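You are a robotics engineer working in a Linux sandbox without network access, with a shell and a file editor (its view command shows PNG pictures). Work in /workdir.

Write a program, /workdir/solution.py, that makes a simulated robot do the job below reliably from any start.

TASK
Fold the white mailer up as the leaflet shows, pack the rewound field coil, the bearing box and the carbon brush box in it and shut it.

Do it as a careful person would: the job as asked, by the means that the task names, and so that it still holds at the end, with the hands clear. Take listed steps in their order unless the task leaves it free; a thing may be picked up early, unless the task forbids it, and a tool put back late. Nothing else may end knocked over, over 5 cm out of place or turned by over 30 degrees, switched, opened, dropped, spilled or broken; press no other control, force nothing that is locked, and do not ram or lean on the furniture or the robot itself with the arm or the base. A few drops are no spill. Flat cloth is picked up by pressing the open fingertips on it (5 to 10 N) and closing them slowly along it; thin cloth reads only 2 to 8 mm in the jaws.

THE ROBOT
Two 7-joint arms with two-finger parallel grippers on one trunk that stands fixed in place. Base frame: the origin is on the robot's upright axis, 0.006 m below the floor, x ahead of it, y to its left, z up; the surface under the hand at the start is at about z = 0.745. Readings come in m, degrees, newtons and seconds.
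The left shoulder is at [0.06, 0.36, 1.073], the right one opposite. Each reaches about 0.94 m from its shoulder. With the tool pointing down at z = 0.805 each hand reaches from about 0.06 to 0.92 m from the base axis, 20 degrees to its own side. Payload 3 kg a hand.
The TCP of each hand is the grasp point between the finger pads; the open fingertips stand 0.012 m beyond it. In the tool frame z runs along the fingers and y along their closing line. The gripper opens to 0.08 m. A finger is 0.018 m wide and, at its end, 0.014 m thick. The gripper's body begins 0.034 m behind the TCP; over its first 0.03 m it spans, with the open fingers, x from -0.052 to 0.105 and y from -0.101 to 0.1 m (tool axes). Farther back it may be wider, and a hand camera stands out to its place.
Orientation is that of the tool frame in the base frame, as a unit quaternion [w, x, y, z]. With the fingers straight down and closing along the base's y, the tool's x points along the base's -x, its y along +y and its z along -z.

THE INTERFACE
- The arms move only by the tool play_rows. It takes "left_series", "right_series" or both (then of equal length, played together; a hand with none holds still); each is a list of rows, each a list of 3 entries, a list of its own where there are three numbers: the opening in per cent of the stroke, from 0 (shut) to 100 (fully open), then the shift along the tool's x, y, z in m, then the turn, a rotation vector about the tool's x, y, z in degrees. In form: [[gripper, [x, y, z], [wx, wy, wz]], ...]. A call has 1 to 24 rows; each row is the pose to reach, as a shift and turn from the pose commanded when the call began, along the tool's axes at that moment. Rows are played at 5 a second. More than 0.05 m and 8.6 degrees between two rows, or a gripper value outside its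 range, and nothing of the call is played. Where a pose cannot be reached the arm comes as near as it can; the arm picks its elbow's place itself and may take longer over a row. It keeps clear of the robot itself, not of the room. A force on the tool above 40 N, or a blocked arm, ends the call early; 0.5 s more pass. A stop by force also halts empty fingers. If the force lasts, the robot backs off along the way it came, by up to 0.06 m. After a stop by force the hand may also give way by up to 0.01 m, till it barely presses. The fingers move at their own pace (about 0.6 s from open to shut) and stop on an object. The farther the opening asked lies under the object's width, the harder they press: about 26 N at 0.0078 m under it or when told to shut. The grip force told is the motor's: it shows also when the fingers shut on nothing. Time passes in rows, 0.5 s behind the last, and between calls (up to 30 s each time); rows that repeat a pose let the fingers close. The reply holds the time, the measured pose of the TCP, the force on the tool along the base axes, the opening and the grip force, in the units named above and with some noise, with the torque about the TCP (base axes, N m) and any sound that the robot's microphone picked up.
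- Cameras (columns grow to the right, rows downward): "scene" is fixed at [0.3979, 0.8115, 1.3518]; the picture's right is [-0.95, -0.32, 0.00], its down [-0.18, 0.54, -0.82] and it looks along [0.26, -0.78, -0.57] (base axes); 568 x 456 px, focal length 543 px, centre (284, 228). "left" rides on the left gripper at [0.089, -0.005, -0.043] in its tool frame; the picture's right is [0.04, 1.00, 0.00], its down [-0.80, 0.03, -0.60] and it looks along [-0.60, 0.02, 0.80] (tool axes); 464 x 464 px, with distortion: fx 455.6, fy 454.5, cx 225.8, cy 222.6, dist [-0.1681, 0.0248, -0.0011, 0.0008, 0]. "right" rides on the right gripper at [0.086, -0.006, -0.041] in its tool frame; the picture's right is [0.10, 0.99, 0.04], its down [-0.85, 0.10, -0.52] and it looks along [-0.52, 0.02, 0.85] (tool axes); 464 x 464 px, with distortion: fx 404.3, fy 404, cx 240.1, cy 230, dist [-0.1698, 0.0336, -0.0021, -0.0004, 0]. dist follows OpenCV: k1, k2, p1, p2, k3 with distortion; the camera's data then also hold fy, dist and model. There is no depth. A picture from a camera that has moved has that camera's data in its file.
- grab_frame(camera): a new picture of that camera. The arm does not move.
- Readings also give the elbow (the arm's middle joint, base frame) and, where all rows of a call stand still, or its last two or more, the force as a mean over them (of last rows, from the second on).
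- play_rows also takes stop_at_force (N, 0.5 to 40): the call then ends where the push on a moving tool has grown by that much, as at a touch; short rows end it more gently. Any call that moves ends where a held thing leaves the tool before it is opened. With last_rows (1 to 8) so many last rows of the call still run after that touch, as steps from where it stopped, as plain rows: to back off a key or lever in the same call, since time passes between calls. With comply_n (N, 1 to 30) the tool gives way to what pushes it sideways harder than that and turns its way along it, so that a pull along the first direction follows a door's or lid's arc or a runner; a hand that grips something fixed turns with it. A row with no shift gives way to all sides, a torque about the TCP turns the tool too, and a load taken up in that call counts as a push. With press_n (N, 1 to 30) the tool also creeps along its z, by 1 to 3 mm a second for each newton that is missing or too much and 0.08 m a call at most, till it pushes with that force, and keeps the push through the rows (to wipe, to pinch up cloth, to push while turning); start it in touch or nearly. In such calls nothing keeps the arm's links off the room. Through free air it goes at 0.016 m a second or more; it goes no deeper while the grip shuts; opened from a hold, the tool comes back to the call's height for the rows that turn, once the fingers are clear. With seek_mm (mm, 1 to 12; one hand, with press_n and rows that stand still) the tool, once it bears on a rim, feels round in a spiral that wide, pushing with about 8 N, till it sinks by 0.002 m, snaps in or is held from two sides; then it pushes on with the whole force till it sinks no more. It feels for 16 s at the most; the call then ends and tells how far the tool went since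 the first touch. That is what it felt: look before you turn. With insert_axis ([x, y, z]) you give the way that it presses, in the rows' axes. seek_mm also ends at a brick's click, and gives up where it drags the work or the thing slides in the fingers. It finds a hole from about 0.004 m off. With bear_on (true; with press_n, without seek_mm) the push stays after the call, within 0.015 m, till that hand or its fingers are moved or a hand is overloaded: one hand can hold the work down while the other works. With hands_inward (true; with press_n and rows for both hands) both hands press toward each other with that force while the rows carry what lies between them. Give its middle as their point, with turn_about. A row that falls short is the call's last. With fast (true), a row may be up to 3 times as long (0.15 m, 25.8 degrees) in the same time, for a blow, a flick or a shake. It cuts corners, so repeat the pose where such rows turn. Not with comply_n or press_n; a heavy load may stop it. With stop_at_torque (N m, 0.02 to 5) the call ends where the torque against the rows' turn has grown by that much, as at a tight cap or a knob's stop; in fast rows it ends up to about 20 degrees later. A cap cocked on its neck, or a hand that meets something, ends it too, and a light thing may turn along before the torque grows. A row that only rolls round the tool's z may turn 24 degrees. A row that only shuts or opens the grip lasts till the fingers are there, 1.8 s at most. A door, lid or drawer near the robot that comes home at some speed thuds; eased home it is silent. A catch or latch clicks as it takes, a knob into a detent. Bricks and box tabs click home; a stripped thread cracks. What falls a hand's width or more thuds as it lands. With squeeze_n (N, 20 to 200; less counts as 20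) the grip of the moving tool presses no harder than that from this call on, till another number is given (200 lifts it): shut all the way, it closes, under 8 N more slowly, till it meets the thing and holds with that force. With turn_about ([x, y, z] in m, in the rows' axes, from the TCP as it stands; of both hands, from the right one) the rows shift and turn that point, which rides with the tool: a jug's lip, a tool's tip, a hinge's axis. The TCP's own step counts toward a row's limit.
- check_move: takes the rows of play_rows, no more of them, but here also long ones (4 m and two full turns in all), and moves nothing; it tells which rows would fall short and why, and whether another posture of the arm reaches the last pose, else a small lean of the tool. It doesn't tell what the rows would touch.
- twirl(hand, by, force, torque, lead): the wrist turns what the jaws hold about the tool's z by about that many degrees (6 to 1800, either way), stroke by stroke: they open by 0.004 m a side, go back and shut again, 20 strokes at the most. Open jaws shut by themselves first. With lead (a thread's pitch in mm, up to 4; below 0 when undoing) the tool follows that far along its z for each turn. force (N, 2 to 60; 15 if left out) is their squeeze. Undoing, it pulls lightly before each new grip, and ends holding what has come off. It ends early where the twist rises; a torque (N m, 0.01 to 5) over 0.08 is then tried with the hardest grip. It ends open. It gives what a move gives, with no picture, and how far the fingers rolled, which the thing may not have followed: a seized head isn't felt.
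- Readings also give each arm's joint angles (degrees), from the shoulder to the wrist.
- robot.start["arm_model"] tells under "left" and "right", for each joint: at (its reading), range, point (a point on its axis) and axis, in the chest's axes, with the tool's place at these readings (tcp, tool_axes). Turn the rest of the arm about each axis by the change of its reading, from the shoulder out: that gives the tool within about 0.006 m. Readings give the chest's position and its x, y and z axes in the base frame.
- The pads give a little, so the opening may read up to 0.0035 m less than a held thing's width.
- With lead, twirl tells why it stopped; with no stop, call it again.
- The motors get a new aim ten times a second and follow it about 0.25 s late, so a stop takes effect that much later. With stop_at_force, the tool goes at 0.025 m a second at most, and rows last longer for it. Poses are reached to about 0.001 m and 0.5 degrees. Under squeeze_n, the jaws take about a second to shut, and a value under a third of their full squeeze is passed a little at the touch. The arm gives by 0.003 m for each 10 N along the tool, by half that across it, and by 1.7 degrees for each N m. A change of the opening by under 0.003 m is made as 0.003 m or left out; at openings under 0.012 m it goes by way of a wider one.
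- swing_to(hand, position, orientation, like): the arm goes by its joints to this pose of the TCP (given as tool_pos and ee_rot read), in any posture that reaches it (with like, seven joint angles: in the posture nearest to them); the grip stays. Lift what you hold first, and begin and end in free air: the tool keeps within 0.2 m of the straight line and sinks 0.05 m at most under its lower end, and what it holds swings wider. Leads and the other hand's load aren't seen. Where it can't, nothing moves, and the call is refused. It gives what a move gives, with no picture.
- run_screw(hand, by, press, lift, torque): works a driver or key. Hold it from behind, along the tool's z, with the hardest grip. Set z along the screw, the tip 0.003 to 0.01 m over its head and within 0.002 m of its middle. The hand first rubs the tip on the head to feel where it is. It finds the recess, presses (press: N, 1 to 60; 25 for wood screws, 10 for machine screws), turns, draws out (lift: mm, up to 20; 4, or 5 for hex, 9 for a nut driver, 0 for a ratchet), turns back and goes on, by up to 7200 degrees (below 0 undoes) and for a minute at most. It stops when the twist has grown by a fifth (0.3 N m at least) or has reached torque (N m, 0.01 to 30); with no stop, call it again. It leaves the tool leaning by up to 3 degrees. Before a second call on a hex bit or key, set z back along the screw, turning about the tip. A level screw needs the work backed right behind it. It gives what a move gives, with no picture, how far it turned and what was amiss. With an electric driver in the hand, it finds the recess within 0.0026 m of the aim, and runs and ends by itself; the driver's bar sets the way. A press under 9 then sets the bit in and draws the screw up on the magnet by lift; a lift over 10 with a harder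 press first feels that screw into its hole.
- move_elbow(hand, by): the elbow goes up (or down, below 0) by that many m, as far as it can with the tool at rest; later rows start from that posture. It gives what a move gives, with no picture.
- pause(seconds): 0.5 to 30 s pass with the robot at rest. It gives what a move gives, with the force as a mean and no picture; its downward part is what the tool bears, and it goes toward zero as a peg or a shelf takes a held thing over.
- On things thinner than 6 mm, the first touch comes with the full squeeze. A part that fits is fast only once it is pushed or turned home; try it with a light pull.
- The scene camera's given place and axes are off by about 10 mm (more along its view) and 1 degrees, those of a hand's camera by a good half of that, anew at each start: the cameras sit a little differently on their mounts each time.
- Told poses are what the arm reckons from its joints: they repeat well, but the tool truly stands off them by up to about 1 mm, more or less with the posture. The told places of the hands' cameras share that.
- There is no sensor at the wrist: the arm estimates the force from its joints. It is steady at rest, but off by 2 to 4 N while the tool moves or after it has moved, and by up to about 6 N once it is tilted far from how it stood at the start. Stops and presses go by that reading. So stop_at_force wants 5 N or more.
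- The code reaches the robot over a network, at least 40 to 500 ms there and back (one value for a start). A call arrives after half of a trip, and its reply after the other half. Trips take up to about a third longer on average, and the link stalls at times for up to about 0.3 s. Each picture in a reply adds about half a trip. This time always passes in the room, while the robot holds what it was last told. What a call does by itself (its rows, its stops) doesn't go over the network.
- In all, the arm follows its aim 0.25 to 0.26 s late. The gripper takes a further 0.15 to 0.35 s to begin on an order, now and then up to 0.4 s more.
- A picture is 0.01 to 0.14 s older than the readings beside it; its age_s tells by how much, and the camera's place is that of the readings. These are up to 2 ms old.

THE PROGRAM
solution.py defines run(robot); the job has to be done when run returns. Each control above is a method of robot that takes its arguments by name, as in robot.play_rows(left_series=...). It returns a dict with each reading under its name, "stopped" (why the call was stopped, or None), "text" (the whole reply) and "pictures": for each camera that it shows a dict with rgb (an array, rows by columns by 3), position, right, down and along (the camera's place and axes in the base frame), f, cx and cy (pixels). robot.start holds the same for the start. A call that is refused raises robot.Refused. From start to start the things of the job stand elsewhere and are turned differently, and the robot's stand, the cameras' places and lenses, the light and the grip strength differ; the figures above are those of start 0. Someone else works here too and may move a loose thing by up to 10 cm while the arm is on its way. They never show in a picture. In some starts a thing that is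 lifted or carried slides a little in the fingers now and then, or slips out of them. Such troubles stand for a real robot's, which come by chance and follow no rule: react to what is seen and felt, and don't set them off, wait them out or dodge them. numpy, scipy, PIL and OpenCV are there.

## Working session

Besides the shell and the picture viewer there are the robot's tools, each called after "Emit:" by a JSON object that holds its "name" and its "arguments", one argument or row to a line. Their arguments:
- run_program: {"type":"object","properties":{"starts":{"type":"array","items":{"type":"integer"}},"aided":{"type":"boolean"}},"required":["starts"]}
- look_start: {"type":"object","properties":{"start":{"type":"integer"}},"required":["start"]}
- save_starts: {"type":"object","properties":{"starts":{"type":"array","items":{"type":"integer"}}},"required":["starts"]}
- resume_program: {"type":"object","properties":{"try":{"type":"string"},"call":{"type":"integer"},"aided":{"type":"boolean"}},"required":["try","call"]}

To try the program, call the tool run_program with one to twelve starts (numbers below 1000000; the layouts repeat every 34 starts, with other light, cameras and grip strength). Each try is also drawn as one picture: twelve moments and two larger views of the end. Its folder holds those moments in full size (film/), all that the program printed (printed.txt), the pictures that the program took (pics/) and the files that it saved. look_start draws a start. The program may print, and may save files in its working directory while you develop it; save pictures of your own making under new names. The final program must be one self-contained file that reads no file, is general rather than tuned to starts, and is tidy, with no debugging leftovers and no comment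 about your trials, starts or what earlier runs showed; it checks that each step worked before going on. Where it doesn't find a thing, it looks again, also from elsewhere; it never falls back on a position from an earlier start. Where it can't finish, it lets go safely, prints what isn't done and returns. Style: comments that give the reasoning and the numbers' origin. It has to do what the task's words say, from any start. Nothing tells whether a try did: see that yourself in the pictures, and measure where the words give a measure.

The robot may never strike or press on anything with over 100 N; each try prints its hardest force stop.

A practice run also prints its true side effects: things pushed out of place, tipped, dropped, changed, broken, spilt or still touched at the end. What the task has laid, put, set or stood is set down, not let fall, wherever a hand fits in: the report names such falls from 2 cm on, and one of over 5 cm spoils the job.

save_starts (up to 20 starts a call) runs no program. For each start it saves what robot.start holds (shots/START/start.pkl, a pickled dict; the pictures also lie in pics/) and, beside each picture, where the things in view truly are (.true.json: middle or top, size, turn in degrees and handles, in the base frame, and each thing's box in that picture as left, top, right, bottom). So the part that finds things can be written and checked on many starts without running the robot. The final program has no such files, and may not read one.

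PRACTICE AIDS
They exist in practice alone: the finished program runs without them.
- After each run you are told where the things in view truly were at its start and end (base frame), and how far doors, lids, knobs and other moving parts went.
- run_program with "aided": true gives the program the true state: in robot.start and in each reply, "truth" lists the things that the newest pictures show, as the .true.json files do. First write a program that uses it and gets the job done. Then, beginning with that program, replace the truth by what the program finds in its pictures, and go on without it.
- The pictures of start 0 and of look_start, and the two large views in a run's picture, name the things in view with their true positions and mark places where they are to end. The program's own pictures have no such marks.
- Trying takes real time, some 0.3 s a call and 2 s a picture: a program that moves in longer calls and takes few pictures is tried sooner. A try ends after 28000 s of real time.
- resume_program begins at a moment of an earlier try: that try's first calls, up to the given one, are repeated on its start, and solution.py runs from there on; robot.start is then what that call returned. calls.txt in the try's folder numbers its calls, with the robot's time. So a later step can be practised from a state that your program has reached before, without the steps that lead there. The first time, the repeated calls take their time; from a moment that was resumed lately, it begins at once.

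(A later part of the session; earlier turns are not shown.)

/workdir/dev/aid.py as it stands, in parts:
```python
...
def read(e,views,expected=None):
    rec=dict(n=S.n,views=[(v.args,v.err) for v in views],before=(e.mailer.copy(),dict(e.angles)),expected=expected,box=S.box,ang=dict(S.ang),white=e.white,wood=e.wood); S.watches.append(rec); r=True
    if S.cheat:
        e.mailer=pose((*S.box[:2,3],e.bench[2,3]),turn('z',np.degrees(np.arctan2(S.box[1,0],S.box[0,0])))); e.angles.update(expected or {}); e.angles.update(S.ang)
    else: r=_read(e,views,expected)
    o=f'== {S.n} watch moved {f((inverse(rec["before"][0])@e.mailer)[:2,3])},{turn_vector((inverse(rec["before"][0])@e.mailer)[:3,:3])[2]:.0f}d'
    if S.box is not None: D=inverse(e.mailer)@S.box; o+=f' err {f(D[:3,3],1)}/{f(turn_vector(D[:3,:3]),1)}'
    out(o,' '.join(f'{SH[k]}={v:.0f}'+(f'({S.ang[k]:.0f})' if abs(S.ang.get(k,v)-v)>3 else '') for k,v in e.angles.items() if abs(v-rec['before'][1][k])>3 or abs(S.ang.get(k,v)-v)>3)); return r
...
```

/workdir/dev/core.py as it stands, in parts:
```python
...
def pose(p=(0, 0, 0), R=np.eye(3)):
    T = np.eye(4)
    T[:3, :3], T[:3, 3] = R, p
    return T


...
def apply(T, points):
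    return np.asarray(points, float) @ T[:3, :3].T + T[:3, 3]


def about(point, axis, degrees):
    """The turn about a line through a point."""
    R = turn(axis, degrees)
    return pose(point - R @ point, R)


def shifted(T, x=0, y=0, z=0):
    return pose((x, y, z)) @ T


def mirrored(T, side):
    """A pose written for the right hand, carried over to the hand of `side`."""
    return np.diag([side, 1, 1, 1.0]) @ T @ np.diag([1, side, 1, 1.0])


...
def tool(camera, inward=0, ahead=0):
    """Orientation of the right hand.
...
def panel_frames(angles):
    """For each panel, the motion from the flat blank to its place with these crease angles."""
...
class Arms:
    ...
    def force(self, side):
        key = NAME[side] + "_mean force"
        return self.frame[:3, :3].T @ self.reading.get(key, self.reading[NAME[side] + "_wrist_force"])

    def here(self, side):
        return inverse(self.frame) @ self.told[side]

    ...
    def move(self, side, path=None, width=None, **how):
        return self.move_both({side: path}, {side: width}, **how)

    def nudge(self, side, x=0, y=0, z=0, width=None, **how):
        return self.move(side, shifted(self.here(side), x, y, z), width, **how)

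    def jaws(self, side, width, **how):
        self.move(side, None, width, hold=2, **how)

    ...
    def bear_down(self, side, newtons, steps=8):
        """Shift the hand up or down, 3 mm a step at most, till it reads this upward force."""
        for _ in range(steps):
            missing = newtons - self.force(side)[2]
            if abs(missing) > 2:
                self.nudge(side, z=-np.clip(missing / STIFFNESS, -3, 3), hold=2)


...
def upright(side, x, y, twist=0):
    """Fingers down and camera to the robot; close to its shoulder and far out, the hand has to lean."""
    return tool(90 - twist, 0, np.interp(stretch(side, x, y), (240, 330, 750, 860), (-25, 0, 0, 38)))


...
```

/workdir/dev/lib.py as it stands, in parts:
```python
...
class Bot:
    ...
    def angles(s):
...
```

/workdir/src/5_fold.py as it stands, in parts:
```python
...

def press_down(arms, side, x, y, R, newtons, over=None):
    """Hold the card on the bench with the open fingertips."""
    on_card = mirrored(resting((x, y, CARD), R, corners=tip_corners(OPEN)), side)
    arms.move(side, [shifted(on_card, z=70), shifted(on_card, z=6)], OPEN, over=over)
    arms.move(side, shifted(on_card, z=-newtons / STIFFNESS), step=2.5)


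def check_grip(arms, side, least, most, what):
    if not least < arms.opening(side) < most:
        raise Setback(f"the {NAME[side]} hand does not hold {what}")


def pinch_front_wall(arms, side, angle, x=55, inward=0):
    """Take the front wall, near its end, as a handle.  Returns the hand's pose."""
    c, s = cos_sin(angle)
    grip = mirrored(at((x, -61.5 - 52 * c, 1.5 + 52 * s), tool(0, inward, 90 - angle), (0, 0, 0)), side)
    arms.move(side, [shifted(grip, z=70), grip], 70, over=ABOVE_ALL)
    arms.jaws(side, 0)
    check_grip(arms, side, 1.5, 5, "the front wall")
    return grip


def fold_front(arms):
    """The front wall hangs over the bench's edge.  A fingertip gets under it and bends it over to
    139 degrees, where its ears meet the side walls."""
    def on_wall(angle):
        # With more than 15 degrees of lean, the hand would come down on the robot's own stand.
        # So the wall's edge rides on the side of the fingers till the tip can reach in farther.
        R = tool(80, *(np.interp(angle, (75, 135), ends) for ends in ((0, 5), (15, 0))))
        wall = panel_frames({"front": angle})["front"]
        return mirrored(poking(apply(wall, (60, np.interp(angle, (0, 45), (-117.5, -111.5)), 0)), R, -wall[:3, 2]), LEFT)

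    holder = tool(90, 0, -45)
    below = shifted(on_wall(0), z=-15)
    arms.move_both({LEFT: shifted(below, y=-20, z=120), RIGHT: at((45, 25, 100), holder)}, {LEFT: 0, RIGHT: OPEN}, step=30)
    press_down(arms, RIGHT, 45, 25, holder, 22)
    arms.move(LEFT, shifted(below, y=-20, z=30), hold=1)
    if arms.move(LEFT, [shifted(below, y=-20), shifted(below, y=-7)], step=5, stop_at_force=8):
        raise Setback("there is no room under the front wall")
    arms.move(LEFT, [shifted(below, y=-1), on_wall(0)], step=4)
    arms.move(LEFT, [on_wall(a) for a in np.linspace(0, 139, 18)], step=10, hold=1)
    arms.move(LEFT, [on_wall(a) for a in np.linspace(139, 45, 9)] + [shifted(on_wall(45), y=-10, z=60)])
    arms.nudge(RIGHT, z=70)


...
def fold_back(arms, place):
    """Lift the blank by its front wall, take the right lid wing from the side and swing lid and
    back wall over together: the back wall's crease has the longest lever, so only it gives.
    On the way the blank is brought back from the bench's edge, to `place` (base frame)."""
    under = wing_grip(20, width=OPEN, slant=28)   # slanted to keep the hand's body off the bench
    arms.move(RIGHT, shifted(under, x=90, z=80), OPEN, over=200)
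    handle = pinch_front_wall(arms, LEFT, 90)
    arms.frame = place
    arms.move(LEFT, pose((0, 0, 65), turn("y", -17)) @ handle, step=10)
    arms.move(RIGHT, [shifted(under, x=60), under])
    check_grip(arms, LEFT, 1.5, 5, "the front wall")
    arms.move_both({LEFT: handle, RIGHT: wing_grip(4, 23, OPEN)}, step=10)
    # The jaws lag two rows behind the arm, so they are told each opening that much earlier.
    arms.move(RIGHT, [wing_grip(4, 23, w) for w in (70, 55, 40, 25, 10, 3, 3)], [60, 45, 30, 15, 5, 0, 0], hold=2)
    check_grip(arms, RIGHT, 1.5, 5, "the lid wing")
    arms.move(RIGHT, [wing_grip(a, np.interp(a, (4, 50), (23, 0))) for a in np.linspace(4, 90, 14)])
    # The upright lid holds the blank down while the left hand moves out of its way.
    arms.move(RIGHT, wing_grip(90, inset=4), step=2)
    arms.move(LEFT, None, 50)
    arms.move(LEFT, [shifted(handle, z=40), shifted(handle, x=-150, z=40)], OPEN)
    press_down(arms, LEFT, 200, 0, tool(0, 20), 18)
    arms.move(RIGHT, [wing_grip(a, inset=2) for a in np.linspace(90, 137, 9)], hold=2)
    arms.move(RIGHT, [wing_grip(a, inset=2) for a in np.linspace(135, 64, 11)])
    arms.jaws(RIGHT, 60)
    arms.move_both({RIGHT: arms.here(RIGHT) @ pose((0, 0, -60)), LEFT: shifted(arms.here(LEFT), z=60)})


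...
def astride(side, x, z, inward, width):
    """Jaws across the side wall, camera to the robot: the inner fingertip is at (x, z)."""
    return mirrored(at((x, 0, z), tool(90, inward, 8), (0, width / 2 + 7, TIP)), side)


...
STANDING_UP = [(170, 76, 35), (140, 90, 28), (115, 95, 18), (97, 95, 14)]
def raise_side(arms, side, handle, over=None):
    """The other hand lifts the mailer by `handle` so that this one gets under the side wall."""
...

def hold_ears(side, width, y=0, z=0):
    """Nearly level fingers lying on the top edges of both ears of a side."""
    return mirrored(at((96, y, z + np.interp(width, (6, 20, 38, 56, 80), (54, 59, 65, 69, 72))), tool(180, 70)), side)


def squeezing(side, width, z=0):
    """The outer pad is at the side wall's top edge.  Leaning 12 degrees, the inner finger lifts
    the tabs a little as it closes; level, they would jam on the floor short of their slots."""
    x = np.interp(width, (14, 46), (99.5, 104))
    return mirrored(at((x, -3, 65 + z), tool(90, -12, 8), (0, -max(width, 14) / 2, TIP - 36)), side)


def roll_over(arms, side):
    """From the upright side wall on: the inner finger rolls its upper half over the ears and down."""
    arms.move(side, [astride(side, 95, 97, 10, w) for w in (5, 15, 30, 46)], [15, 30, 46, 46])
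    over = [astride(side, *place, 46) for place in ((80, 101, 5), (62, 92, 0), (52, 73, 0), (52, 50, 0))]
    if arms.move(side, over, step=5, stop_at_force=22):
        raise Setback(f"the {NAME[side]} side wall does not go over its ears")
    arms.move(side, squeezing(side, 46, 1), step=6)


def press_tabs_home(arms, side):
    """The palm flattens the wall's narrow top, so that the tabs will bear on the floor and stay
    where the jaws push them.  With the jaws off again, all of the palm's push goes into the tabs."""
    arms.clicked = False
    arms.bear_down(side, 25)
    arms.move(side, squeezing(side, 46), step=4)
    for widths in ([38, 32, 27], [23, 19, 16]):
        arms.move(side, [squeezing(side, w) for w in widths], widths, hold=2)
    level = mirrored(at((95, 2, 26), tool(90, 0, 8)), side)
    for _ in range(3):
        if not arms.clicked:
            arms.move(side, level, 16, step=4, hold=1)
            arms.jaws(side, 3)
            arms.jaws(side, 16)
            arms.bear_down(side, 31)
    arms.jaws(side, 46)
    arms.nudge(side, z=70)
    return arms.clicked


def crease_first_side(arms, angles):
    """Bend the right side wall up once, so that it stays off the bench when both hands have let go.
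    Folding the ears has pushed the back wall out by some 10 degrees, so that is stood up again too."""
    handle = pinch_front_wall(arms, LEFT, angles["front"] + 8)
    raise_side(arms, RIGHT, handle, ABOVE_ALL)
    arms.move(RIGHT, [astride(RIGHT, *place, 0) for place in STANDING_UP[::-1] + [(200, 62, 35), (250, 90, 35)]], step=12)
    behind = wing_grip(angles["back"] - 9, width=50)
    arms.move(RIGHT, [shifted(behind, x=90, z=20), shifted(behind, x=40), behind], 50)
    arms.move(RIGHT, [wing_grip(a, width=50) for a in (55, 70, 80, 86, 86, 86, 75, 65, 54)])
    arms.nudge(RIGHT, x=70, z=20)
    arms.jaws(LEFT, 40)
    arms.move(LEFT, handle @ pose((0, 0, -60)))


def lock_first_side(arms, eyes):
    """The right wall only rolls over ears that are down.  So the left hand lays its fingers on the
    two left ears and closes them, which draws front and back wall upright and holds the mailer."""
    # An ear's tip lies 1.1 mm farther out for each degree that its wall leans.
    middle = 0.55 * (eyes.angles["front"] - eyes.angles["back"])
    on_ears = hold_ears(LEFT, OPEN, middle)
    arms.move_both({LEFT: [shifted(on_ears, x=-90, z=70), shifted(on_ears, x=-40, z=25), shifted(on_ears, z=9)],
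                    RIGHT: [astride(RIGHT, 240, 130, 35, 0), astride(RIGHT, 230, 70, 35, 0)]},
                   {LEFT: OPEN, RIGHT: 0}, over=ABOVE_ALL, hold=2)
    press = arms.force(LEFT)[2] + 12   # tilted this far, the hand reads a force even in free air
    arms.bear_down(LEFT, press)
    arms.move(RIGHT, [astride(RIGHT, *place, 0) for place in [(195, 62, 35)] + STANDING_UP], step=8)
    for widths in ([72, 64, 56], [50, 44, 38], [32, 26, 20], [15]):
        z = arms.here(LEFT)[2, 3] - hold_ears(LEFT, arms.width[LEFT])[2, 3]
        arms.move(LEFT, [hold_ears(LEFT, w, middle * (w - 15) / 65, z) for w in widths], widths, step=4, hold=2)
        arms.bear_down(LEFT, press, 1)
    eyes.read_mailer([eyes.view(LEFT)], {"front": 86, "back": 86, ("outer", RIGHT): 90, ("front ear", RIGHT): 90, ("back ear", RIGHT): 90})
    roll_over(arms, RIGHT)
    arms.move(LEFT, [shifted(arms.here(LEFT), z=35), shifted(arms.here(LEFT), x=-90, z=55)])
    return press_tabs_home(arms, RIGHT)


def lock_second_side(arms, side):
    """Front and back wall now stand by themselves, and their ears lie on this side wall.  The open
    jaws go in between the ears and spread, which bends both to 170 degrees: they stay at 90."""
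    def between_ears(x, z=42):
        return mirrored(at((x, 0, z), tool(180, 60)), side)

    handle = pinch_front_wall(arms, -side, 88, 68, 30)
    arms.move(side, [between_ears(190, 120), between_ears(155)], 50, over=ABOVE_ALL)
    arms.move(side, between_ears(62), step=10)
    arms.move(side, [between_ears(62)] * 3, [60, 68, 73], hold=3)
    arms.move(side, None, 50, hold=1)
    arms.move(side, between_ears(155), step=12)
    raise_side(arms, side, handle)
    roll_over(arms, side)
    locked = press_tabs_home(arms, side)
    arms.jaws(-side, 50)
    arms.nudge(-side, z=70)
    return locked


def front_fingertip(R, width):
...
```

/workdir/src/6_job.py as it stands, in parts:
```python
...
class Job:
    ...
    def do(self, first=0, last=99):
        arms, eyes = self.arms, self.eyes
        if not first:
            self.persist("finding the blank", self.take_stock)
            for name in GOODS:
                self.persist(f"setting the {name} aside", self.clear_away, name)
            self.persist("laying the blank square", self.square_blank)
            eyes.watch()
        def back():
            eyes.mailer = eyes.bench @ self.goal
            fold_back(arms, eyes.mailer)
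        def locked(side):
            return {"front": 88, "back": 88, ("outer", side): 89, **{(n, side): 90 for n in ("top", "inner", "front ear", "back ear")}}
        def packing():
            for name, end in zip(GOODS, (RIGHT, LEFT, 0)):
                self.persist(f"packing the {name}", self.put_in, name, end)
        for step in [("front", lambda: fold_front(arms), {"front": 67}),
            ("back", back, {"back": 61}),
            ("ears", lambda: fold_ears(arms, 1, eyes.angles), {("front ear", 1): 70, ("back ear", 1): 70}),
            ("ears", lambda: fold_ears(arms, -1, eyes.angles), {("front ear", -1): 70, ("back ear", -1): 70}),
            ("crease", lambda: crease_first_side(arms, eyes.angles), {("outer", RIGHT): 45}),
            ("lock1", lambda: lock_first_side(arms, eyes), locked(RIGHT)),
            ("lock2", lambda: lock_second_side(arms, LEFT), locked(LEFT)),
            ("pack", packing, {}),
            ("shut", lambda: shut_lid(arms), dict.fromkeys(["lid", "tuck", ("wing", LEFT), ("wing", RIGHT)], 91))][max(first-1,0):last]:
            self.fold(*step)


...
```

```bash
cd /workdir && ./lf 1 166 | cut -c1-150
```

```text
/workdir/runs/058_start14/
== 166 watch moved 0,0,0d err 0.0,0.0,-0.5/0.0,0.0,0.0 F=90 B=91 rfe=90 rbe=90 rw=-2 ro=90 rt=7 ri=6
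167 roll_over:32 R[125,1,92 F0,1,2 g45.9] box 0,0,1/0,0,0 rt=12
168 roll_over:34 R[82,-1,52 F0,-1,6 g46.0] box 0,0,-1/0,0,0 rt=99 ri=14
169 roll_over:36 R[88,3,27 F-2,-2,0 g46.2] ri=52
170 lock_first_side:91 L[-185,0,110 F-2,1,1 g14.5] box 7,-1,-1/0,0,0 ri=46
171 bear_down:38 R[89,3,24 F-2,-1,3 g46.0] box 8,-1,-1/0,0,0 
172 bear_down:38 R[89,3,21 F0,-2,3 g46.0] ri=48
173 bear_down:38 R[89,3,18 F0,-2,3 g46.0] box 8,0,-1/0,0,1 lbe=71
174 bear_down:38 R[89,3,17 F1,-2,8 g46.2] 
175 bear_down:38 R[89,3,17 F3,-4,14 g46.2] 
176 bear_down:38 R[89,3,17 F4,-6,22 g46.4] 
177 bear_down:38 R[89,3,17 F3,-7,24 g46.4] 
178 press_tabs_home:44 R[89,3,25 F1,-2,0 g46.2] box 11,-1,4/0,-2,0 B=86
179 press_tabs_home:46 R[96,2,28 F-1,-1,1 g28.5/8N] box 8,0,4/0,-2,0 rt=95 ri=66
180 press_tabs_home:46 R[99,2,30 F-2,-1,0 g25.2/34N] box 10,0,5/0,-2,0 rt=89 ri=76 F=84
   ! 181 {'stopped': 'stopped in row 3 (right hand): the held thing left the tool; the commanded pose is now the measured one'}
182 press_tabs_home:50 R[95,2,25 F-1,-1,0 g15.8/3N] box 3,-1,1/0,-1,0 rt=75 ri=96 B=83
183 press_tabs_home:51 R[95,2,26 F-1,0,0 g9.3/15N] box 1,0,1/0,0,0 rt=70 ri=110
184 press_tabs_home:52 R[95,2,26 F-1,0,0 g15.9] box 3,0,-1/0,0,0 ri=101
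185 bear_down:38 R[95,2,23 F0,-1,3 g15.9] box 4,0,-1/0,0,0 
186 bear_down:38 R[95,3,23 F2,-3,9 g16.1/2N] rt=73 ri=98
187 bear_down:38 R[95,3,23 F3,-5,14 g16.3/3N] 
188 bear_down:38 R[95,3,23 F5,-7,22 g16.3/3N] 
189 bear_down:38 R[95,3,23 F7,-9,29 g16.3/4N] box 3,0,-1/0,0,0 
190 bear_down:38 R[95,3,23 F7,-9,31 g16.5/4N] 
   ! 191 {'stopped': 'stopped in row 5 (right hand): the held thing left the tool; the commanded pose is now the measured one'}
192 press_tabs_home:50 R[95,2,26 F0,0,0 g16.1/2N] box 4,0,1/0,-1,0 
193 press_tabs_home:51 R[95,2,26 F0,-1,0 g9.2/28N] box 1,1,1/0,-1,0 rt=68 ri=112
194 press_tabs_home:52 R[95,2,26 F0,-1,-1 g13.8/2N] box 2,1,-1/0,0,0 rt=70 ri=104
195 bear_down:38 R[95,2,23 F0,-1,1 g15.3] ri=102
196 bear_down:38 R[94,2,23 F1,-3,7 g15.4] 
197 bear_down:38 R[94,2,23 F2,-5,14 g15.6/3N] rt=74 ri=98
198 bear_down:38 R[94,2,23 F4,-7,21 g15.6/3N] 
199 bear_down:38 R[94,2,23 F3,-6,27 g15.6/2N] 
200 bear_down:38 R[94,3,23 F5,-7,30 g15.8/3N] 
201 press_tabs_home:50 R[95,2,26 F-1,0,-1 g15.4/2N] box 3,0,1/0,-1,0 
202 press_tabs_home:51 R[95,2,26 F0,-1,0 g9.3/18N] box 1,0,1/0,0,0 rt=69 ri=111
203 press_tabs_home:52 R[95,2,26 F0,-1,0 g15.8] box 3,0,-1/0,0,0 ri=101
204 bear_down:38 R[95,2,24 F0,-1,3 g15.8/2N] 
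205 bear_down:38 R[95,2,24 F2,-2,8 g16.1/2N] rt=72
206 bear_down:38 R[95,2,23 F3,-4,15 g16.2/3N] rt=75 ri=97
207 bear_down:38 R[95,2,23 F5,-6,22 g16.3/3N] 
208 bear_down:38 R[95,2,23 F7,-8,29 g16.3/4N] 
209 press_tabs_home:54 R[94,2,24 F-1,-2,1 g46.2] rt=72 ri=82 ro=88
210 press_tabs_home:55 R[95,2,81 F-1,1,-2 g46.0] box 4,0,-1/0,0,1 rfe=71 rt=50 ri=57 ro=51 F=69 rbe=70 B=66
   ~ 215 right 65,-14,-42,133,-6,55,-40 > 21,-10,0,133,5,55,-49 -0.3,0.3,-0.2
== 215 watch moved 4,-1,1d err 0.0,0.0,-0.5/0.0,0.0,0.0 F=69 B=66 rfe=71 rbe=70 ro=51 rt=50 ri=57
## lock1, attempt 1: it did not stay folded
216 let_go:3 L[-169,-30,298 F0,-2,1 g80.0] box 0,0,-1/0,0,0 
217 let_go:3 L[-175,-30,368 F-1,-1,1 g80.0] box 0,1,-1/0,0,0 
218 let_go:3 R[169,-30,298 F1,0,0 g80.0] 
219 let_go:3 R[175,-30,368 F-1,0,-1 g80.0] box 0,0,-1/0,0,0 
## unfinished lock1
```

```bash
cd /workdir && python3 - <<'E'
p='src/5_fold.py'; s=open(p).read()
a=s.index('def squeezing'); b=s.index('def roll_over')
s=s[:a]+'''def squeezing(side, width):
    """The outer pad's upper edge lies on the side wall.  Leaning 20 degrees, the inner finger lifts
    the tabs a little as it closes; level, they would jam on the floor short of their slots."""
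    x, lean = (np.interp(width, (38, 46), ends) for ends in ((99.5, 103), (-20, -12)))
    return mirrored(at((x, 0, 44), tool(90, lean, 8), (0, -width / 2, TIP - 17)), side)


'''+s[b:]
s=s.replace("squeezing(side, 46, 1), step=6","squeezing(side, 46), step=6").replace("arms.bear_down(side, 25)","arms.bear_down(side, 22)")
s=s.replace('''    for _ in range(3):
        if not arms.clicked:
            arms.move(side, level, 16, step=4, hold=1)
            arms.jaws(side, 3)
            arms.jaws(side, 16)
''','''    for width in (7, 4, 8, 0):
        if not arms.clicked:
            arms.move(side, level, step=4)
            arms.jaws(side, 16)
            arms.jaws(side, width)
''')
open(p,'w').write(s)
E
./res 057_start8 142 6 7
```

```text
(no output)
```

Emit:
{"name": "resume_program", "arguments": {
  "try": "057_start8",
  "call": 142,
  "aided": true
}}

```text
start 8: the program ran to its end; ended at 447 s after 73 calls; force stops 0; side effects: none; picture: runs/059_start8/film.png
truly, at the start (base frame, m): white mailer middle [0.574, 0.043, 0.734], turned -103.0 degrees; rewound field coil middle [0.67, -0.11, 0.744], turned -164.0 degrees; white mailer inside top [0.578, 0.042, 0.736], turned -103.0 degrees; bearing box middle [0.513, 0.492, 0.741], turned 34.0 degrees; carbon brush box middle [0.474, -0.086, 0.744], turned 90.0 degrees; white mailer right inner wall middle [0.531, -0.152, 0.734], turned to 0.0 degrees (shut 90.0, open 0.0); white mailer right back ear middle [0.637, -0.097, 0.734], turned to -0.0 degrees (shut 90.0, open 0.0); white mailer right wall top middle [0.538, -0.118, 0.734], turned to 0.0 degrees (shut 90.0, open 0.0); white mailer right outer wall middle [0.546, -0.084, 0.734], turned to -0.0 degrees (shut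 90.0, open 0.0); white mailer right lid wing middle [0.731, -0.106, 0.734], turned to -0.0 degrees (shut 90.0, open 0.0); white mailer left inner wall middle [0.618, 0.237, 0.734], turned to -0.0 degrees (shut 90.0, open 0.0); white mailer left wall top middle [0.61, 0.204, 0.734], turned to -0.0 degrees (shut 90.0, open 0.0); white mailer left outer wall middle [0.603, 0.17, 0.734], turned to -0.0 degrees (shut 90.0, open 0.0); white mailer left front ear middle [0.512, 0.182, 0.734], turned to -0.0 degrees (shut 90.0, open 0.0); white mailer right front ear middle [0.458, -0.057, 0.734], turned to -0.0 degrees (shut 90.0, open 0.0); white mailer back wall middle [0.665, 0.022, 0.734], turned to -0.0 degrees (shut 90.0, open 0.0)
truly, at the end (base frame, m): white mailer middle [0.528, 0.009, 0.734], turned -87.0 degrees; rewound field coil middle [0.772, -0.323, 0.741], turned 180.0 degrees; white mailer inside top [0.532, 0.009, 0.735], turned -87.0 degrees; bearing box middle [0.513, 0.492, 0.741], turned 34.0 degrees; carbon brush box middle [0.477, -0.413, 0.741], turned -180.0 degrees; white mailer left lid wing middle [0.638, 0.124, 0.846], turned to 1.2 degrees (shut 90.0, open 0.0); white mailer right lid wing middle [0.649, -0.096, 0.845], turned to -1.3 degrees (shut 90.0, open 0.0); white mailer tuck flap middle [0.681, 0.016, 0.924], turned to -0.0 degrees (shut 90.0, open 0.0); white mailer right inner wall middle [0.533, -0.101, 0.802], turned to 68.8 degrees (shut 90.0, open 0.0); white mailer right wall top middle [0.534, -0.129, 0.787], turned to 36.3 degrees (shut 90.0, open 0.0); white mailer right front ear middle [0.485, -0.097, 0.772], turned to 71.4 degrees (shut 90.0, open 0.0); white mailer left front ear middle [0.475, 0.112, 0.771], turned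 to 66.7 degrees (shut 90.0, open 0.0); white mailer lid middle [0.643, 0.014, 0.845], turned to -0.1 degrees (shut 90.0, open 0.0); white mailer right back ear middle [0.584, -0.094, 0.772], turned to 69.0 degrees (shut 90.0, open 0.0); white mailer left back ear middle [0.575, 0.117, 0.772], turned to 66.1 degrees (shut 90.0, open 0.0); white mailer right outer wall middle [0.534, -0.109, 0.759], turned to 51.2 degrees (shut 90.0, open 0.0)
truly, parts that move: white mailer right inner wall turns from 90 (shut) to 0 (open) degrees: 0 at the start, -0.1 to 120.9 on the way, 68.8 at the end; white mailer right back ear turns from 90 (shut) to 0 (open) degrees: -0 at the start, -0.9 to 130 on the way, 69 at the end; white mailer right wall top turns from 90 (shut) to 0 (open) degrees: 0 at the start, -0.1 to 68.8 on the way, 36.3 at the end; white mailer right outer wall turns from 90 (shut) to 0 (open) degrees: -0 at the start, -0 to 91.7 on the way, 51.2 at the end; white mailer right lid wing turns from 90 (shut) to 0 (open) degrees: -0 at the start, -3.9 to 3.3 on the way, -1.3 at the end; white mailer left inner wall turns from 90 (shut) to 0 (open) degrees: -0 at the start, -0 to 3.6 on the way, 0.7 at the end; white mailer left wall top turns from 90 (shut) to 0 (open) degrees: -0 at the start, -0.1 to 4.1 on the way, 0.6 at the end; white mailer left outer wall turns from 90 (shut) to 0 (open) degrees: -0 at the start, -3.1 to 4.8 on the way, 0.6 at the end
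lock1, attempt 1: it did not stay folded
unfinished lock1
```

```bash
cd /workdir && ./lf 1 156 | cut -c1-150
```

```text
/workdir/runs/059_start8/
156 lock_first_side:87 L[-96,2,58 F-3,-1,12 g14.1] rw=-4
== 157 watch moved 0,0,0d err 0.0,0.0,-0.2/0.0,0.0,0.0 F=78 B=92 rfe=90 rbe=90 rw=-4 ro=90 rt=8 ri=6
158 roll_over:32 R[124,0,92 F-1,1,0 g46.2] box 0,0,1/0,0,0 rw=-1 rt=15
159 roll_over:34 R[81,0,52 F1,0,1 g46.2] box 0,0,-1/0,0,0 ri=53 rt=65 rfe=95 lbe=68
160 roll_over:36 L[-96,2,58 F-4,1,7 g14.4] R[83,3,24 F-3,-1,0 g46.7] ri=90 rt=59 rfe=92
161 lock_first_side:91 L[-186,0,108 F-1,0,0 g15.0] box 2,0,-1/0,0,0 ro=88 B=80 rfe=89
162 bear_down:38 R[84,3,21 F1,0,2 g46.2] 
163 bear_down:38 R[84,3,21 F2,-2,9 g46.6] 
164 bear_down:38 R[83,3,21 F2,-5,17 g46.7/3N] 
165 bear_down:38 R[83,3,21 F3,-6,22 g47.0/3N] ri=87 F=80
166 press_tabs_home:44 R[84,3,23 F-1,0,-2 g47.0/2N] box 3,0,1/0,-1,0 
167 press_tabs_home:46 R[92,3,24 F-2,1,-3 g29.1/6N] box 1,-1,1/0,-1,0 ri=110 rt=55
168 press_tabs_home:46 R[98,3,26 F0,1,-3 g18.4/8N] box 2,0,1/0,-1,0 ri=121
   ! 169 {'stopped': 'stopped in row 3 (right hand): the held thing left the tool; the commanded pose is now the measured one'}
170 press_tabs_home:50 R[95,2,26 F0,2,-1 g16.6] box 4,-1,-1/0,0,1 ri=116 rt=52
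171 press_tabs_home:51 R[95,2,26 F0,2,-1 g16.6] 
172 press_tabs_home:52 R[95,2,26 F0,2,-1 g9.1/9N] box 0,-1,-1/0,0,0 ri=121 rt=58
173 bear_down:38 R[95,2,26 F2,0,6 g9.0/9N] 
174 bear_down:38 R[95,3,25 F1,-2,9 g9.1/8N] 
175 bear_down:38 R[95,3,25 F1,-2,14 g9.1/8N] 
176 bear_down:38 R[95,3,25 F2,-4,21 g9.1/9N] ri=118 rt=61 B=82
177 bear_down:38 R[95,3,24 F4,-6,28 g9.1/8N] 
178 bear_down:38 R[95,3,24 F4,-7,31 g9.1/9N] ri=115 rt=65
179 press_tabs_home:50 R[95,2,26 F-1,0,-3 g9.1/9N] box 1,-2,1/0,0,0 F=83
180 press_tabs_home:51 R[95,2,26 F-2,0,-3 g16.2] box 4,-1,-1/0,0,1 rt=56
181 press_tabs_home:52 R[95,2,26 F-2,0,-2 g9.0/13N] box 1,-1,-1/0,0,0 ri=120 rt=59
182 bear_down:38 R[95,2,26 F-2,-2,4 g9.0/12N] box 0,-1,-1/0,0,0 
183 bear_down:38 R[95,2,26 F0,-4,12 g9.0/13N] 
184 bear_down:38 R[95,3,25 F0,-5,16 g9.1/13N] box 0,0,-1/0,0,0 
185 bear_down:38 R[95,3,25 F1,-5,23 g9.1/13N] 
186 bear_down:38 R[95,3,25 F3,-6,30 g9.1/13N] ri=118 rt=62
187 press_tabs_home:50 R[95,2,25 F-1,0,-2 g9.1/13N] box 0,-1,0/0,0,0 
188 press_tabs_home:51 R[95,2,26 F-1,0,-3 g16.6] box 4,-1,-1/0,0,0 ri=113 rt=56
189 press_tabs_home:52 R[95,2,26 F0,0,-3 g9.4/5N] box 1,-1,-1/0,0,0 ri=120
190 bear_down:38 R[95,3,25 F-1,-1,3 g9.1/4N] rt=60
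191 bear_down:38 R[95,3,25 F1,-3,8 g9.1/5N] 
192 bear_down:38 R[95,3,25 F3,-6,17 g9.3/4N] 
193 bear_down:38 R[95,3,24 F3,-7,22 g9.4/5N] ri=115 rt=64
194 bear_down:38 R[95,3,24 F4,-9,29 g9.9/6N] ri=111 rt=68
195 bear_down:38 R[95,3,24 F5,-10,32 g10.2/7N] 
196 press_tabs_home:50 R[95,3,26 F0,1,-4 g9.3/4N] box 0,-1,1/0,-1,0 
197 press_tabs_home:51 R[95,3,26 F0,1,-4 g13.6] box 2,-1,-1/0,0,0 rt=60
198 press_tabs_home:52 R[95,2,26 F0,-1,-2 g9.0/22N] box 1,-1,-1/0,0,0 ri=120
199 bear_down:38 R[95,2,26 F0,-4,5 g9.0/22N] box 0,-1,-1/0,0,0 
200 bear_down:38 R[95,2,26 F2,-6,12 g9.0/22N] 
201 bear_down:38 R[95,2,26 F4,-8,19 g9.0/22N] 
202 bear_down:38 R[95,3,25 F4,-7,24 g9.0/22N] 
203 bear_down:38 R[95,3,25 F5,-9,29 g9.0/22N] 
204 bear_down:38 R[95,3,24 F5,-10,31 g9.0/22N] 
205 press_tabs_home:54 R[94,4,25 F0,1,0 g46.2] box 1,0,-1/0,0,0 ri=100 rt=55
206 press_tabs_home:55 R[95,2,81 F0,0,-4 g46.1] box 3,-2,-1/0,0,1 rbe=69 ri=69 rt=36 ro=51 B=64 rfe=72 F=70
   ~ 211 right 86,-18,-60,133,-14,55,-38 > 33,-9,-10,134,4,53,-51 -0.3,0.0,-0.3
== 211 watch moved 3,-2,1d err 0.0,0.0,-0.5/0.0,0.0,0.0 F=69 B=64 lbe=66 rfe=71 rbe=69 ro=51 rt=36 ri=69
## lock1, attempt 1: it did not stay folded
212 let_go:3 L[-169,-30,298 F0,0,0 g79.8] box 0,0,-1/0,0,0 
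213 let_go:3 L[-175,-30,368 F0,0,0 g79.8] 
214 let_go:3 R[169,-30,298 F-1,0,-3 g80.0] 
215 let_go:3 R[176,-30,368 F2,0,-3 g80.0] 
## unfinished lock1
```

```bash
cd /workdir
python3 - <<'E'
p='src/5_fold.py'; s=open(p).read()
a=s.index('def pinch_front_wall'); b=s.index('def fold_front')
s=s[:a]+'''def pinch_front_wall(arms, side, angle=UPRIGHT, inward=0):
    """Take the front wall, near its end, as a handle and stand it upright.  Returns the hand's pose."""
    grip = mirrored(at((55 + 0.43 * inward, -61.5, 53.5), tool(0, inward), (0, 0, 0)), side)
    path = [about(FRONT_CREASE, "x", 90 - a) @ grip for a in np.linspace(min(angle + 8, UPRIGHT), UPRIGHT, 5)]
    arms.move(side, [shifted(path[0], z=70), path[0]], 70, over=ABOVE_ALL)
    arms.jaws(side, 0)
    check_grip(arms, side, 1.5, 5, "the front wall")
    arms.move(side, path)
    return path[-1]


'''+s[b:]
s=s.replace('''def press_down(''','''UPRIGHT = 88.5   # a side wall only rolls in between a front and a back wall that stand at 84 to 91 degrees


def press_down(''',1)
a=s.index('def hold_ears'); b=s.index('def squeezing')
s=s[:a]+'''def hold_ears(arms, side, angles):
    """Lay a nearly level finger on the back ear's highest corner and draw the back wall upright by
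    it.  The other finger ends up over the front ear, so this one hand then holds both walls."""
    def on_corner(angle, z):
        ear = panel_frames({"back": angle, ("back ear", RIGHT): angles["back ear", side]})["back ear", RIGHT]
        return mirrored(at(apply(ear, (126.5, 120, CARD / 2)) + (0, -33.5, z), tool(180, 75), (-9, 0, 0)), side)

    start = on_corner(angles["back"], 7)
    arms.move(side, [shifted(start, x=side * 90, z=60), shifted(start, x=side * 40, z=16), start], 49, over=200, hold=2)
    press = arms.force(side)[2] + 13   # tilted this far, the hand reads a force even in free air
    arms.bear_down(side, press)
    for stretch in np.linspace(angles["back"], UPRIGHT, 10)[[range(4), range(3, 7), range(6, 10)]]:
        z = arms.here(side)[2, 3] - on_corner(stretch[0], 0)[2, 3]
        arms.move(side, [on_corner(a, z) for a in stretch[1:]], step=4, hold=2)
        arms.bear_down(side, press, 1)


'''+s[b:]
s=s.replace('''    arms.bear_down(side, 22)
    arms.move(side, squeezing(side, 46), step=4)
''','')
s=s.replace('''    arms.jaws(side, 46)
    arms.nudge(side, z=70)
    return arms.clicked
''','''    arms.move(side, level, step=4)
    return arms.clicked
''')
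a=s.index('def crease_first_side'); b=s.index('def lock_second_side')
s=s[:a]+'''def lock_first_side(arms, angles):
    """The hand that holds the walls by their ears cannot lift the mailer.  So the right side wall is
    first bent up once, to stay off the bench, and the right hand minds the front wall meanwhile."""
    raise_side(arms, RIGHT, pinch_front_wall(arms, LEFT, angles["front"], 30), ABOVE_ALL)
    arms.move(RIGHT, [astride(RIGHT, *place, 0) for place in STANDING_UP[::-1] + [(200, 62, 35), (250, 90, 35)]], step=12)
    pinch_front_wall(arms, RIGHT)
    arms.jaws(LEFT, 40)
    hold_ears(arms, LEFT, angles)
    arms.jaws(RIGHT, 40)
    arms.move(RIGHT, astride(RIGHT, 240, 130, 35, 0), over=170)
    arms.move(RIGHT, astride(RIGHT, 230, 70, 35, 0), 0, hold=1)
    arms.move(RIGHT, [astride(RIGHT, *place, 0) for place in [(195, 62, 35)] + STANDING_UP], step=8)
    roll_over(arms, RIGHT)
    locked = press_tabs_home(arms, RIGHT)
    arms.jaws(RIGHT, 46)
    arms.nudge(RIGHT, z=70)
    arms.move(LEFT, [shifted(arms.here(LEFT), z=35), shifted(arms.here(LEFT), x=-90, z=55)])
    return locked


'''+s[b:]
s=s.replace("pinch_front_wall(arms, -side, 88, 68, 30)","pinch_front_wall(arms, -side, inward=30)").replace("pinch_front_wall(arms, LEFT, 90)","pinch_front_wall(arms, LEFT)")
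s=s.replace('''    arms.jaws(-side, 50)
    arms.nudge(-side, z=70)
    return locked''','''    arms.jaws(-side, 50)
    arms.nudge(-side, z=70)
    arms.jaws(side, 46)
    arms.nudge(side, z=70)
    return locked''')
open(p,'w').write(s)
p='src/6_job.py'; s=open(p).read()
s=s.replace('''            ("crease", lambda: crease_first_side(arms, eyes.angles), {("outer", RIGHT): 45}),
''','').replace("lock_first_side(arms, eyes)","lock_first_side(arms, eyes.angles)")
open(p,'w').write(s)
E
grep "watch" runs/057_start{8,14,5}/out.txt | cut -c1-150; ./res 057_start8 124 5 6
```

```text
runs/057_start8/out.txt:== 64 watch moved 0,1,-0d err 0.0,0.0,-0.5/0.0,0.0,0.0 
runs/057_start8/out.txt:== 76 watch moved 0,1,0d err 0.0,0.0,-0.5/0.0,0.0,0.0 F=69
runs/057_start8/out.txt:== 98 watch moved -2,-5,-1d err 0.0,0.0,-0.5/0.0,0.0,0.0 B=60
runs/057_start8/out.txt:== 111 watch moved -3,3,0d err 0.0,0.0,-0.5/0.0,0.0,0.0 B=49 rfe=68 rbe=66
runs/057_start8/out.txt:== 124 watch moved 0,0,0d err 0.0,0.0,-0.5/0.0,0.0,0.0 F=56 lfe=70 lbe=71
runs/057_start8/out.txt:== 142 watch moved 0,1,0d err 0.0,0.0,-0.5/0.0,0.0,0.0 F=64 B=61 ro=32
runs/057_start8/out.txt:== 158 watch moved 0,0,0d err 0.0,0.0,-0.2/0.0,0.0,0.0 F=81 B=92 rfe=90 rbe=90 rw=-5 ro=90 rt=8 ri=6
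runs/057_start8/out.txt:== 198 watch moved 3,1,0d err 0.0,0.0,-0.5/0.0,0.0,0.0 F=69 B=63 lfe=63 lbe=60 rfe=70 rbe=69 rw=-1 ro=49 rt=39 ri=66
runs/057_start14/out.txt:== 74 watch moved -1,0,0d err 0.0,0.0,-0.5/0.0,0.0,0.0 
runs/057_start14/out.txt:== 86 watch moved 0,2,-0d err 0.0,0.0,-0.5/0.0,0.0,0.0 F=69
runs/057_start14/out.txt:== 108 watch moved -1,-2,0d err 0.0,0.0,-0.5/0.0,0.0,0.0 B=63
runs/057_start14/out.txt:== 121 watch moved -1,2,0d err 0.0,0.0,-0.5/0.0,0.0,0.0 F=62 B=50 rfe=69 rbe=63
runs/057_start14/out.txt:== 134 watch moved 1,0,0d err 0.0,0.0,-0.5/0.0,0.0,0.0 F=55 lfe=72 lbe=74
runs/057_start14/out.txt:== 152 watch moved 0,0,0d err 0.0,0.0,-0.5/0.0,0.0,0.0 F=63 B=63 ro=32
runs/057_start14/out.txt:== 167 watch moved 0,0,0d err 0.0,0.0,-0.2/0.0,0.0,0.0 F=92 B=92 rfe=90 rbe=90 rw=-4 ro=90 rt=7 ri=6
runs/057_start14/out.txt:== 205 watch moved 2,1,0d err 0.0,0.0,-0.5/0.0,0.0,0.0 F=69 B=64 lfe=64 lbe=66 rfe=70 rbe=68 ro=50 rt=39 ri=66
runs/057_start5/out.txt:== 66 watch moved -1,-1,-0d err 0.0,0.0,0.2/0.0,0.0,0.0 
runs/057_start5/out.txt:== 79 watch moved 0,1,0d err 0.0,0.0,0.2/0.0,0.0,0.0 F=69
runs/057_start5/out.txt:== 101 watch moved -1,-2,1d err 0.0,0.0,0.2/0.0,0.0,0.0 B=63
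runs/057_start5/out.txt:== 114 watch moved 0,1,0d err 0.0,0.0,0.2/0.0,0.0,0.0 F=63 B=52 rfe=69 rbe=64
runs/057_start5/out.txt:== 127 watch moved 0,0,0d err 0.0,0.0,0.2/0.0,0.0,0.0 F=56 lfe=70 lbe=67
runs/057_start5/out.txt:== 145 watch moved -123,30,19d err 0.0,0.0,206.2/-72.4,-4.0,-3.0 F=33 ro=33
runs/057_start5/out.txt:== 165 watch moved -4,-175,-142d err 0.0,0.0,1.2/0.9,0.0,0.0 B=54 ro=39
```

Emit:
{"name": "resume_program", "arguments": {
  "try": "057_start8",
  "call": 124,
  "aided": true
}}

```text
start 8: the program ran to its end; ended at 451 s after 92 calls; force stops 0; side effects: none; picture: runs/060_start8/film.png
truly, at the start (base frame, m): white mailer middle [0.574, 0.043, 0.734], turned -103.0 degrees; rewound field coil middle [0.67, -0.11, 0.744], turned -164.0 degrees; white mailer inside top [0.578, 0.042, 0.736], turned -103.0 degrees; bearing box middle [0.513, 0.492, 0.741], turned 34.0 degrees; carbon brush box middle [0.474, -0.086, 0.744], turned 90.0 degrees; white mailer right inner wall middle [0.531, -0.152, 0.734], turned to 0.0 degrees (shut 90.0, open 0.0); white mailer right back ear middle [0.637, -0.097, 0.734], turned to -0.0 degrees (shut 90.0, open 0.0); white mailer right wall top middle [0.538, -0.118, 0.734], turned to 0.0 degrees (shut 90.0, open 0.0); white mailer right outer wall middle [0.546, -0.084, 0.734], turned to -0.0 degrees (shut 90.0, open 0.0); white mailer right lid wing middle [0.731, -0.106, 0.734], turned to -0.0 degrees (shut 90.0, open 0.0); white mailer left inner wall middle [0.618, 0.237, 0.734], turned to -0.0 degrees (shut 90.0, open 0.0); white mailer left wall top middle [0.61, 0.204, 0.734], turned to -0.0 degrees (shut 90.0, open 0.0); white mailer left outer wall middle [0.603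, 0.17, 0.734], turned to -0.0 degrees (shut 90.0, open 0.0); white mailer left front ear middle [0.512, 0.182, 0.734], turned to -0.0 degrees (shut 90.0, open 0.0); white mailer right front ear middle [0.458, -0.057, 0.734], turned to -0.0 degrees (shut 90.0, open 0.0); white mailer back wall middle [0.665, 0.022, 0.734], turned to -0.0 degrees (shut 90.0, open 0.0)
truly, at the end (base frame, m): white mailer middle [0.528, 0.01, 0.734], turned -89.0 degrees; rewound field coil middle [0.772, -0.323, 0.741], turned 180.0 degrees; white mailer inside top [0.532, 0.01, 0.735], turned -89.0 degrees; bearing box middle [0.513, 0.492, 0.741], turned 34.0 degrees; carbon brush box middle [0.477, -0.413, 0.741], turned -180.0 degrees; white mailer right lid wing middle [0.65, -0.1, 0.842], turned to -0.1 degrees (shut 90.0, open 0.0); white mailer left lid wing middle [0.648, 0.121, 0.842], turned to -0.9 degrees (shut 90.0, open 0.0); white mailer tuck flap middle [0.691, 0.011, 0.918], turned to -0.0 degrees (shut 90.0, open 0.0); white mailer right front ear middle [0.479, -0.099, 0.771], turned to 61.5 degrees (shut 90.0, open 0.0); white mailer left front ear middle [0.476, 0.119, 0.77], turned to 57.2 degrees (shut 90.0, open 0.0); white mailer lid middle [0.649, 0.011, 0.842], turned to -0.4 degrees (shut 90.0, open 0.0); white mailer right inner wall middle [0.529, -0.183, 0.758], turned to -0.4 degrees (shut 90.0, open 0.0); white mailer right back ear middle [0.586, -0.102, 0.771], turned to 51.9 degrees (shut 90.0, open 0.0); white mailer left back ear middle [0.581, 0.117, 0.772], turned to 63.3 degrees (shut 90.0, open 0.0); white mailer right wall top middle [0.529, -0.155, 0.739], turned to 31.5 degrees (shut 90.0, open 0.0); white mailer left inner wall middle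 [0.526, 0.209, 0.736], turned to 0.9 degrees (shut 90.0, open 0.0)
truly, parts that move: white mailer right inner wall turns from 90 (shut) to 0 (open) degrees: 0 at the start, -0.4 to 6.5 on the way, -0.4 at the end; white mailer right back ear turns from 90 (shut) to 0 (open) degrees: -0 at the start, -0.9 to 130 on the way, 51.9 at the end; white mailer right wall top turns from 90 (shut) to 0 (open) degrees: 0 at the start, -0.1 to 38.8 on the way, 31.5 at the end; white mailer right outer wall turns from 90 (shut) to 0 (open) degrees: -0 at the start, -0 to 13.2 on the way, 2.9 at the end; white mailer right lid wing turns from 90 (shut) to 0 (open) degrees: -0 at the start, -1.3 to 3.3 on the way, -0.1 at the end; white mailer left inner wall turns from 90 (shut) to 0 (open) degrees: -0 at the start, -0 to 3.6 on the way, 0.9 at the end; white mailer left wall top turns from 90 (shut) to 0 (open) degrees: -0 at the start, -0.1 to 4.1 on the way, 1.1 at the end; white mailer left outer wall turns from 90 (shut) to 0 (open) degrees: -0 at the start, -3.1 to 6.5 on the way, 0.6 at the end
lock1, attempt 1: it did not stay folded
unfinished lock1
```

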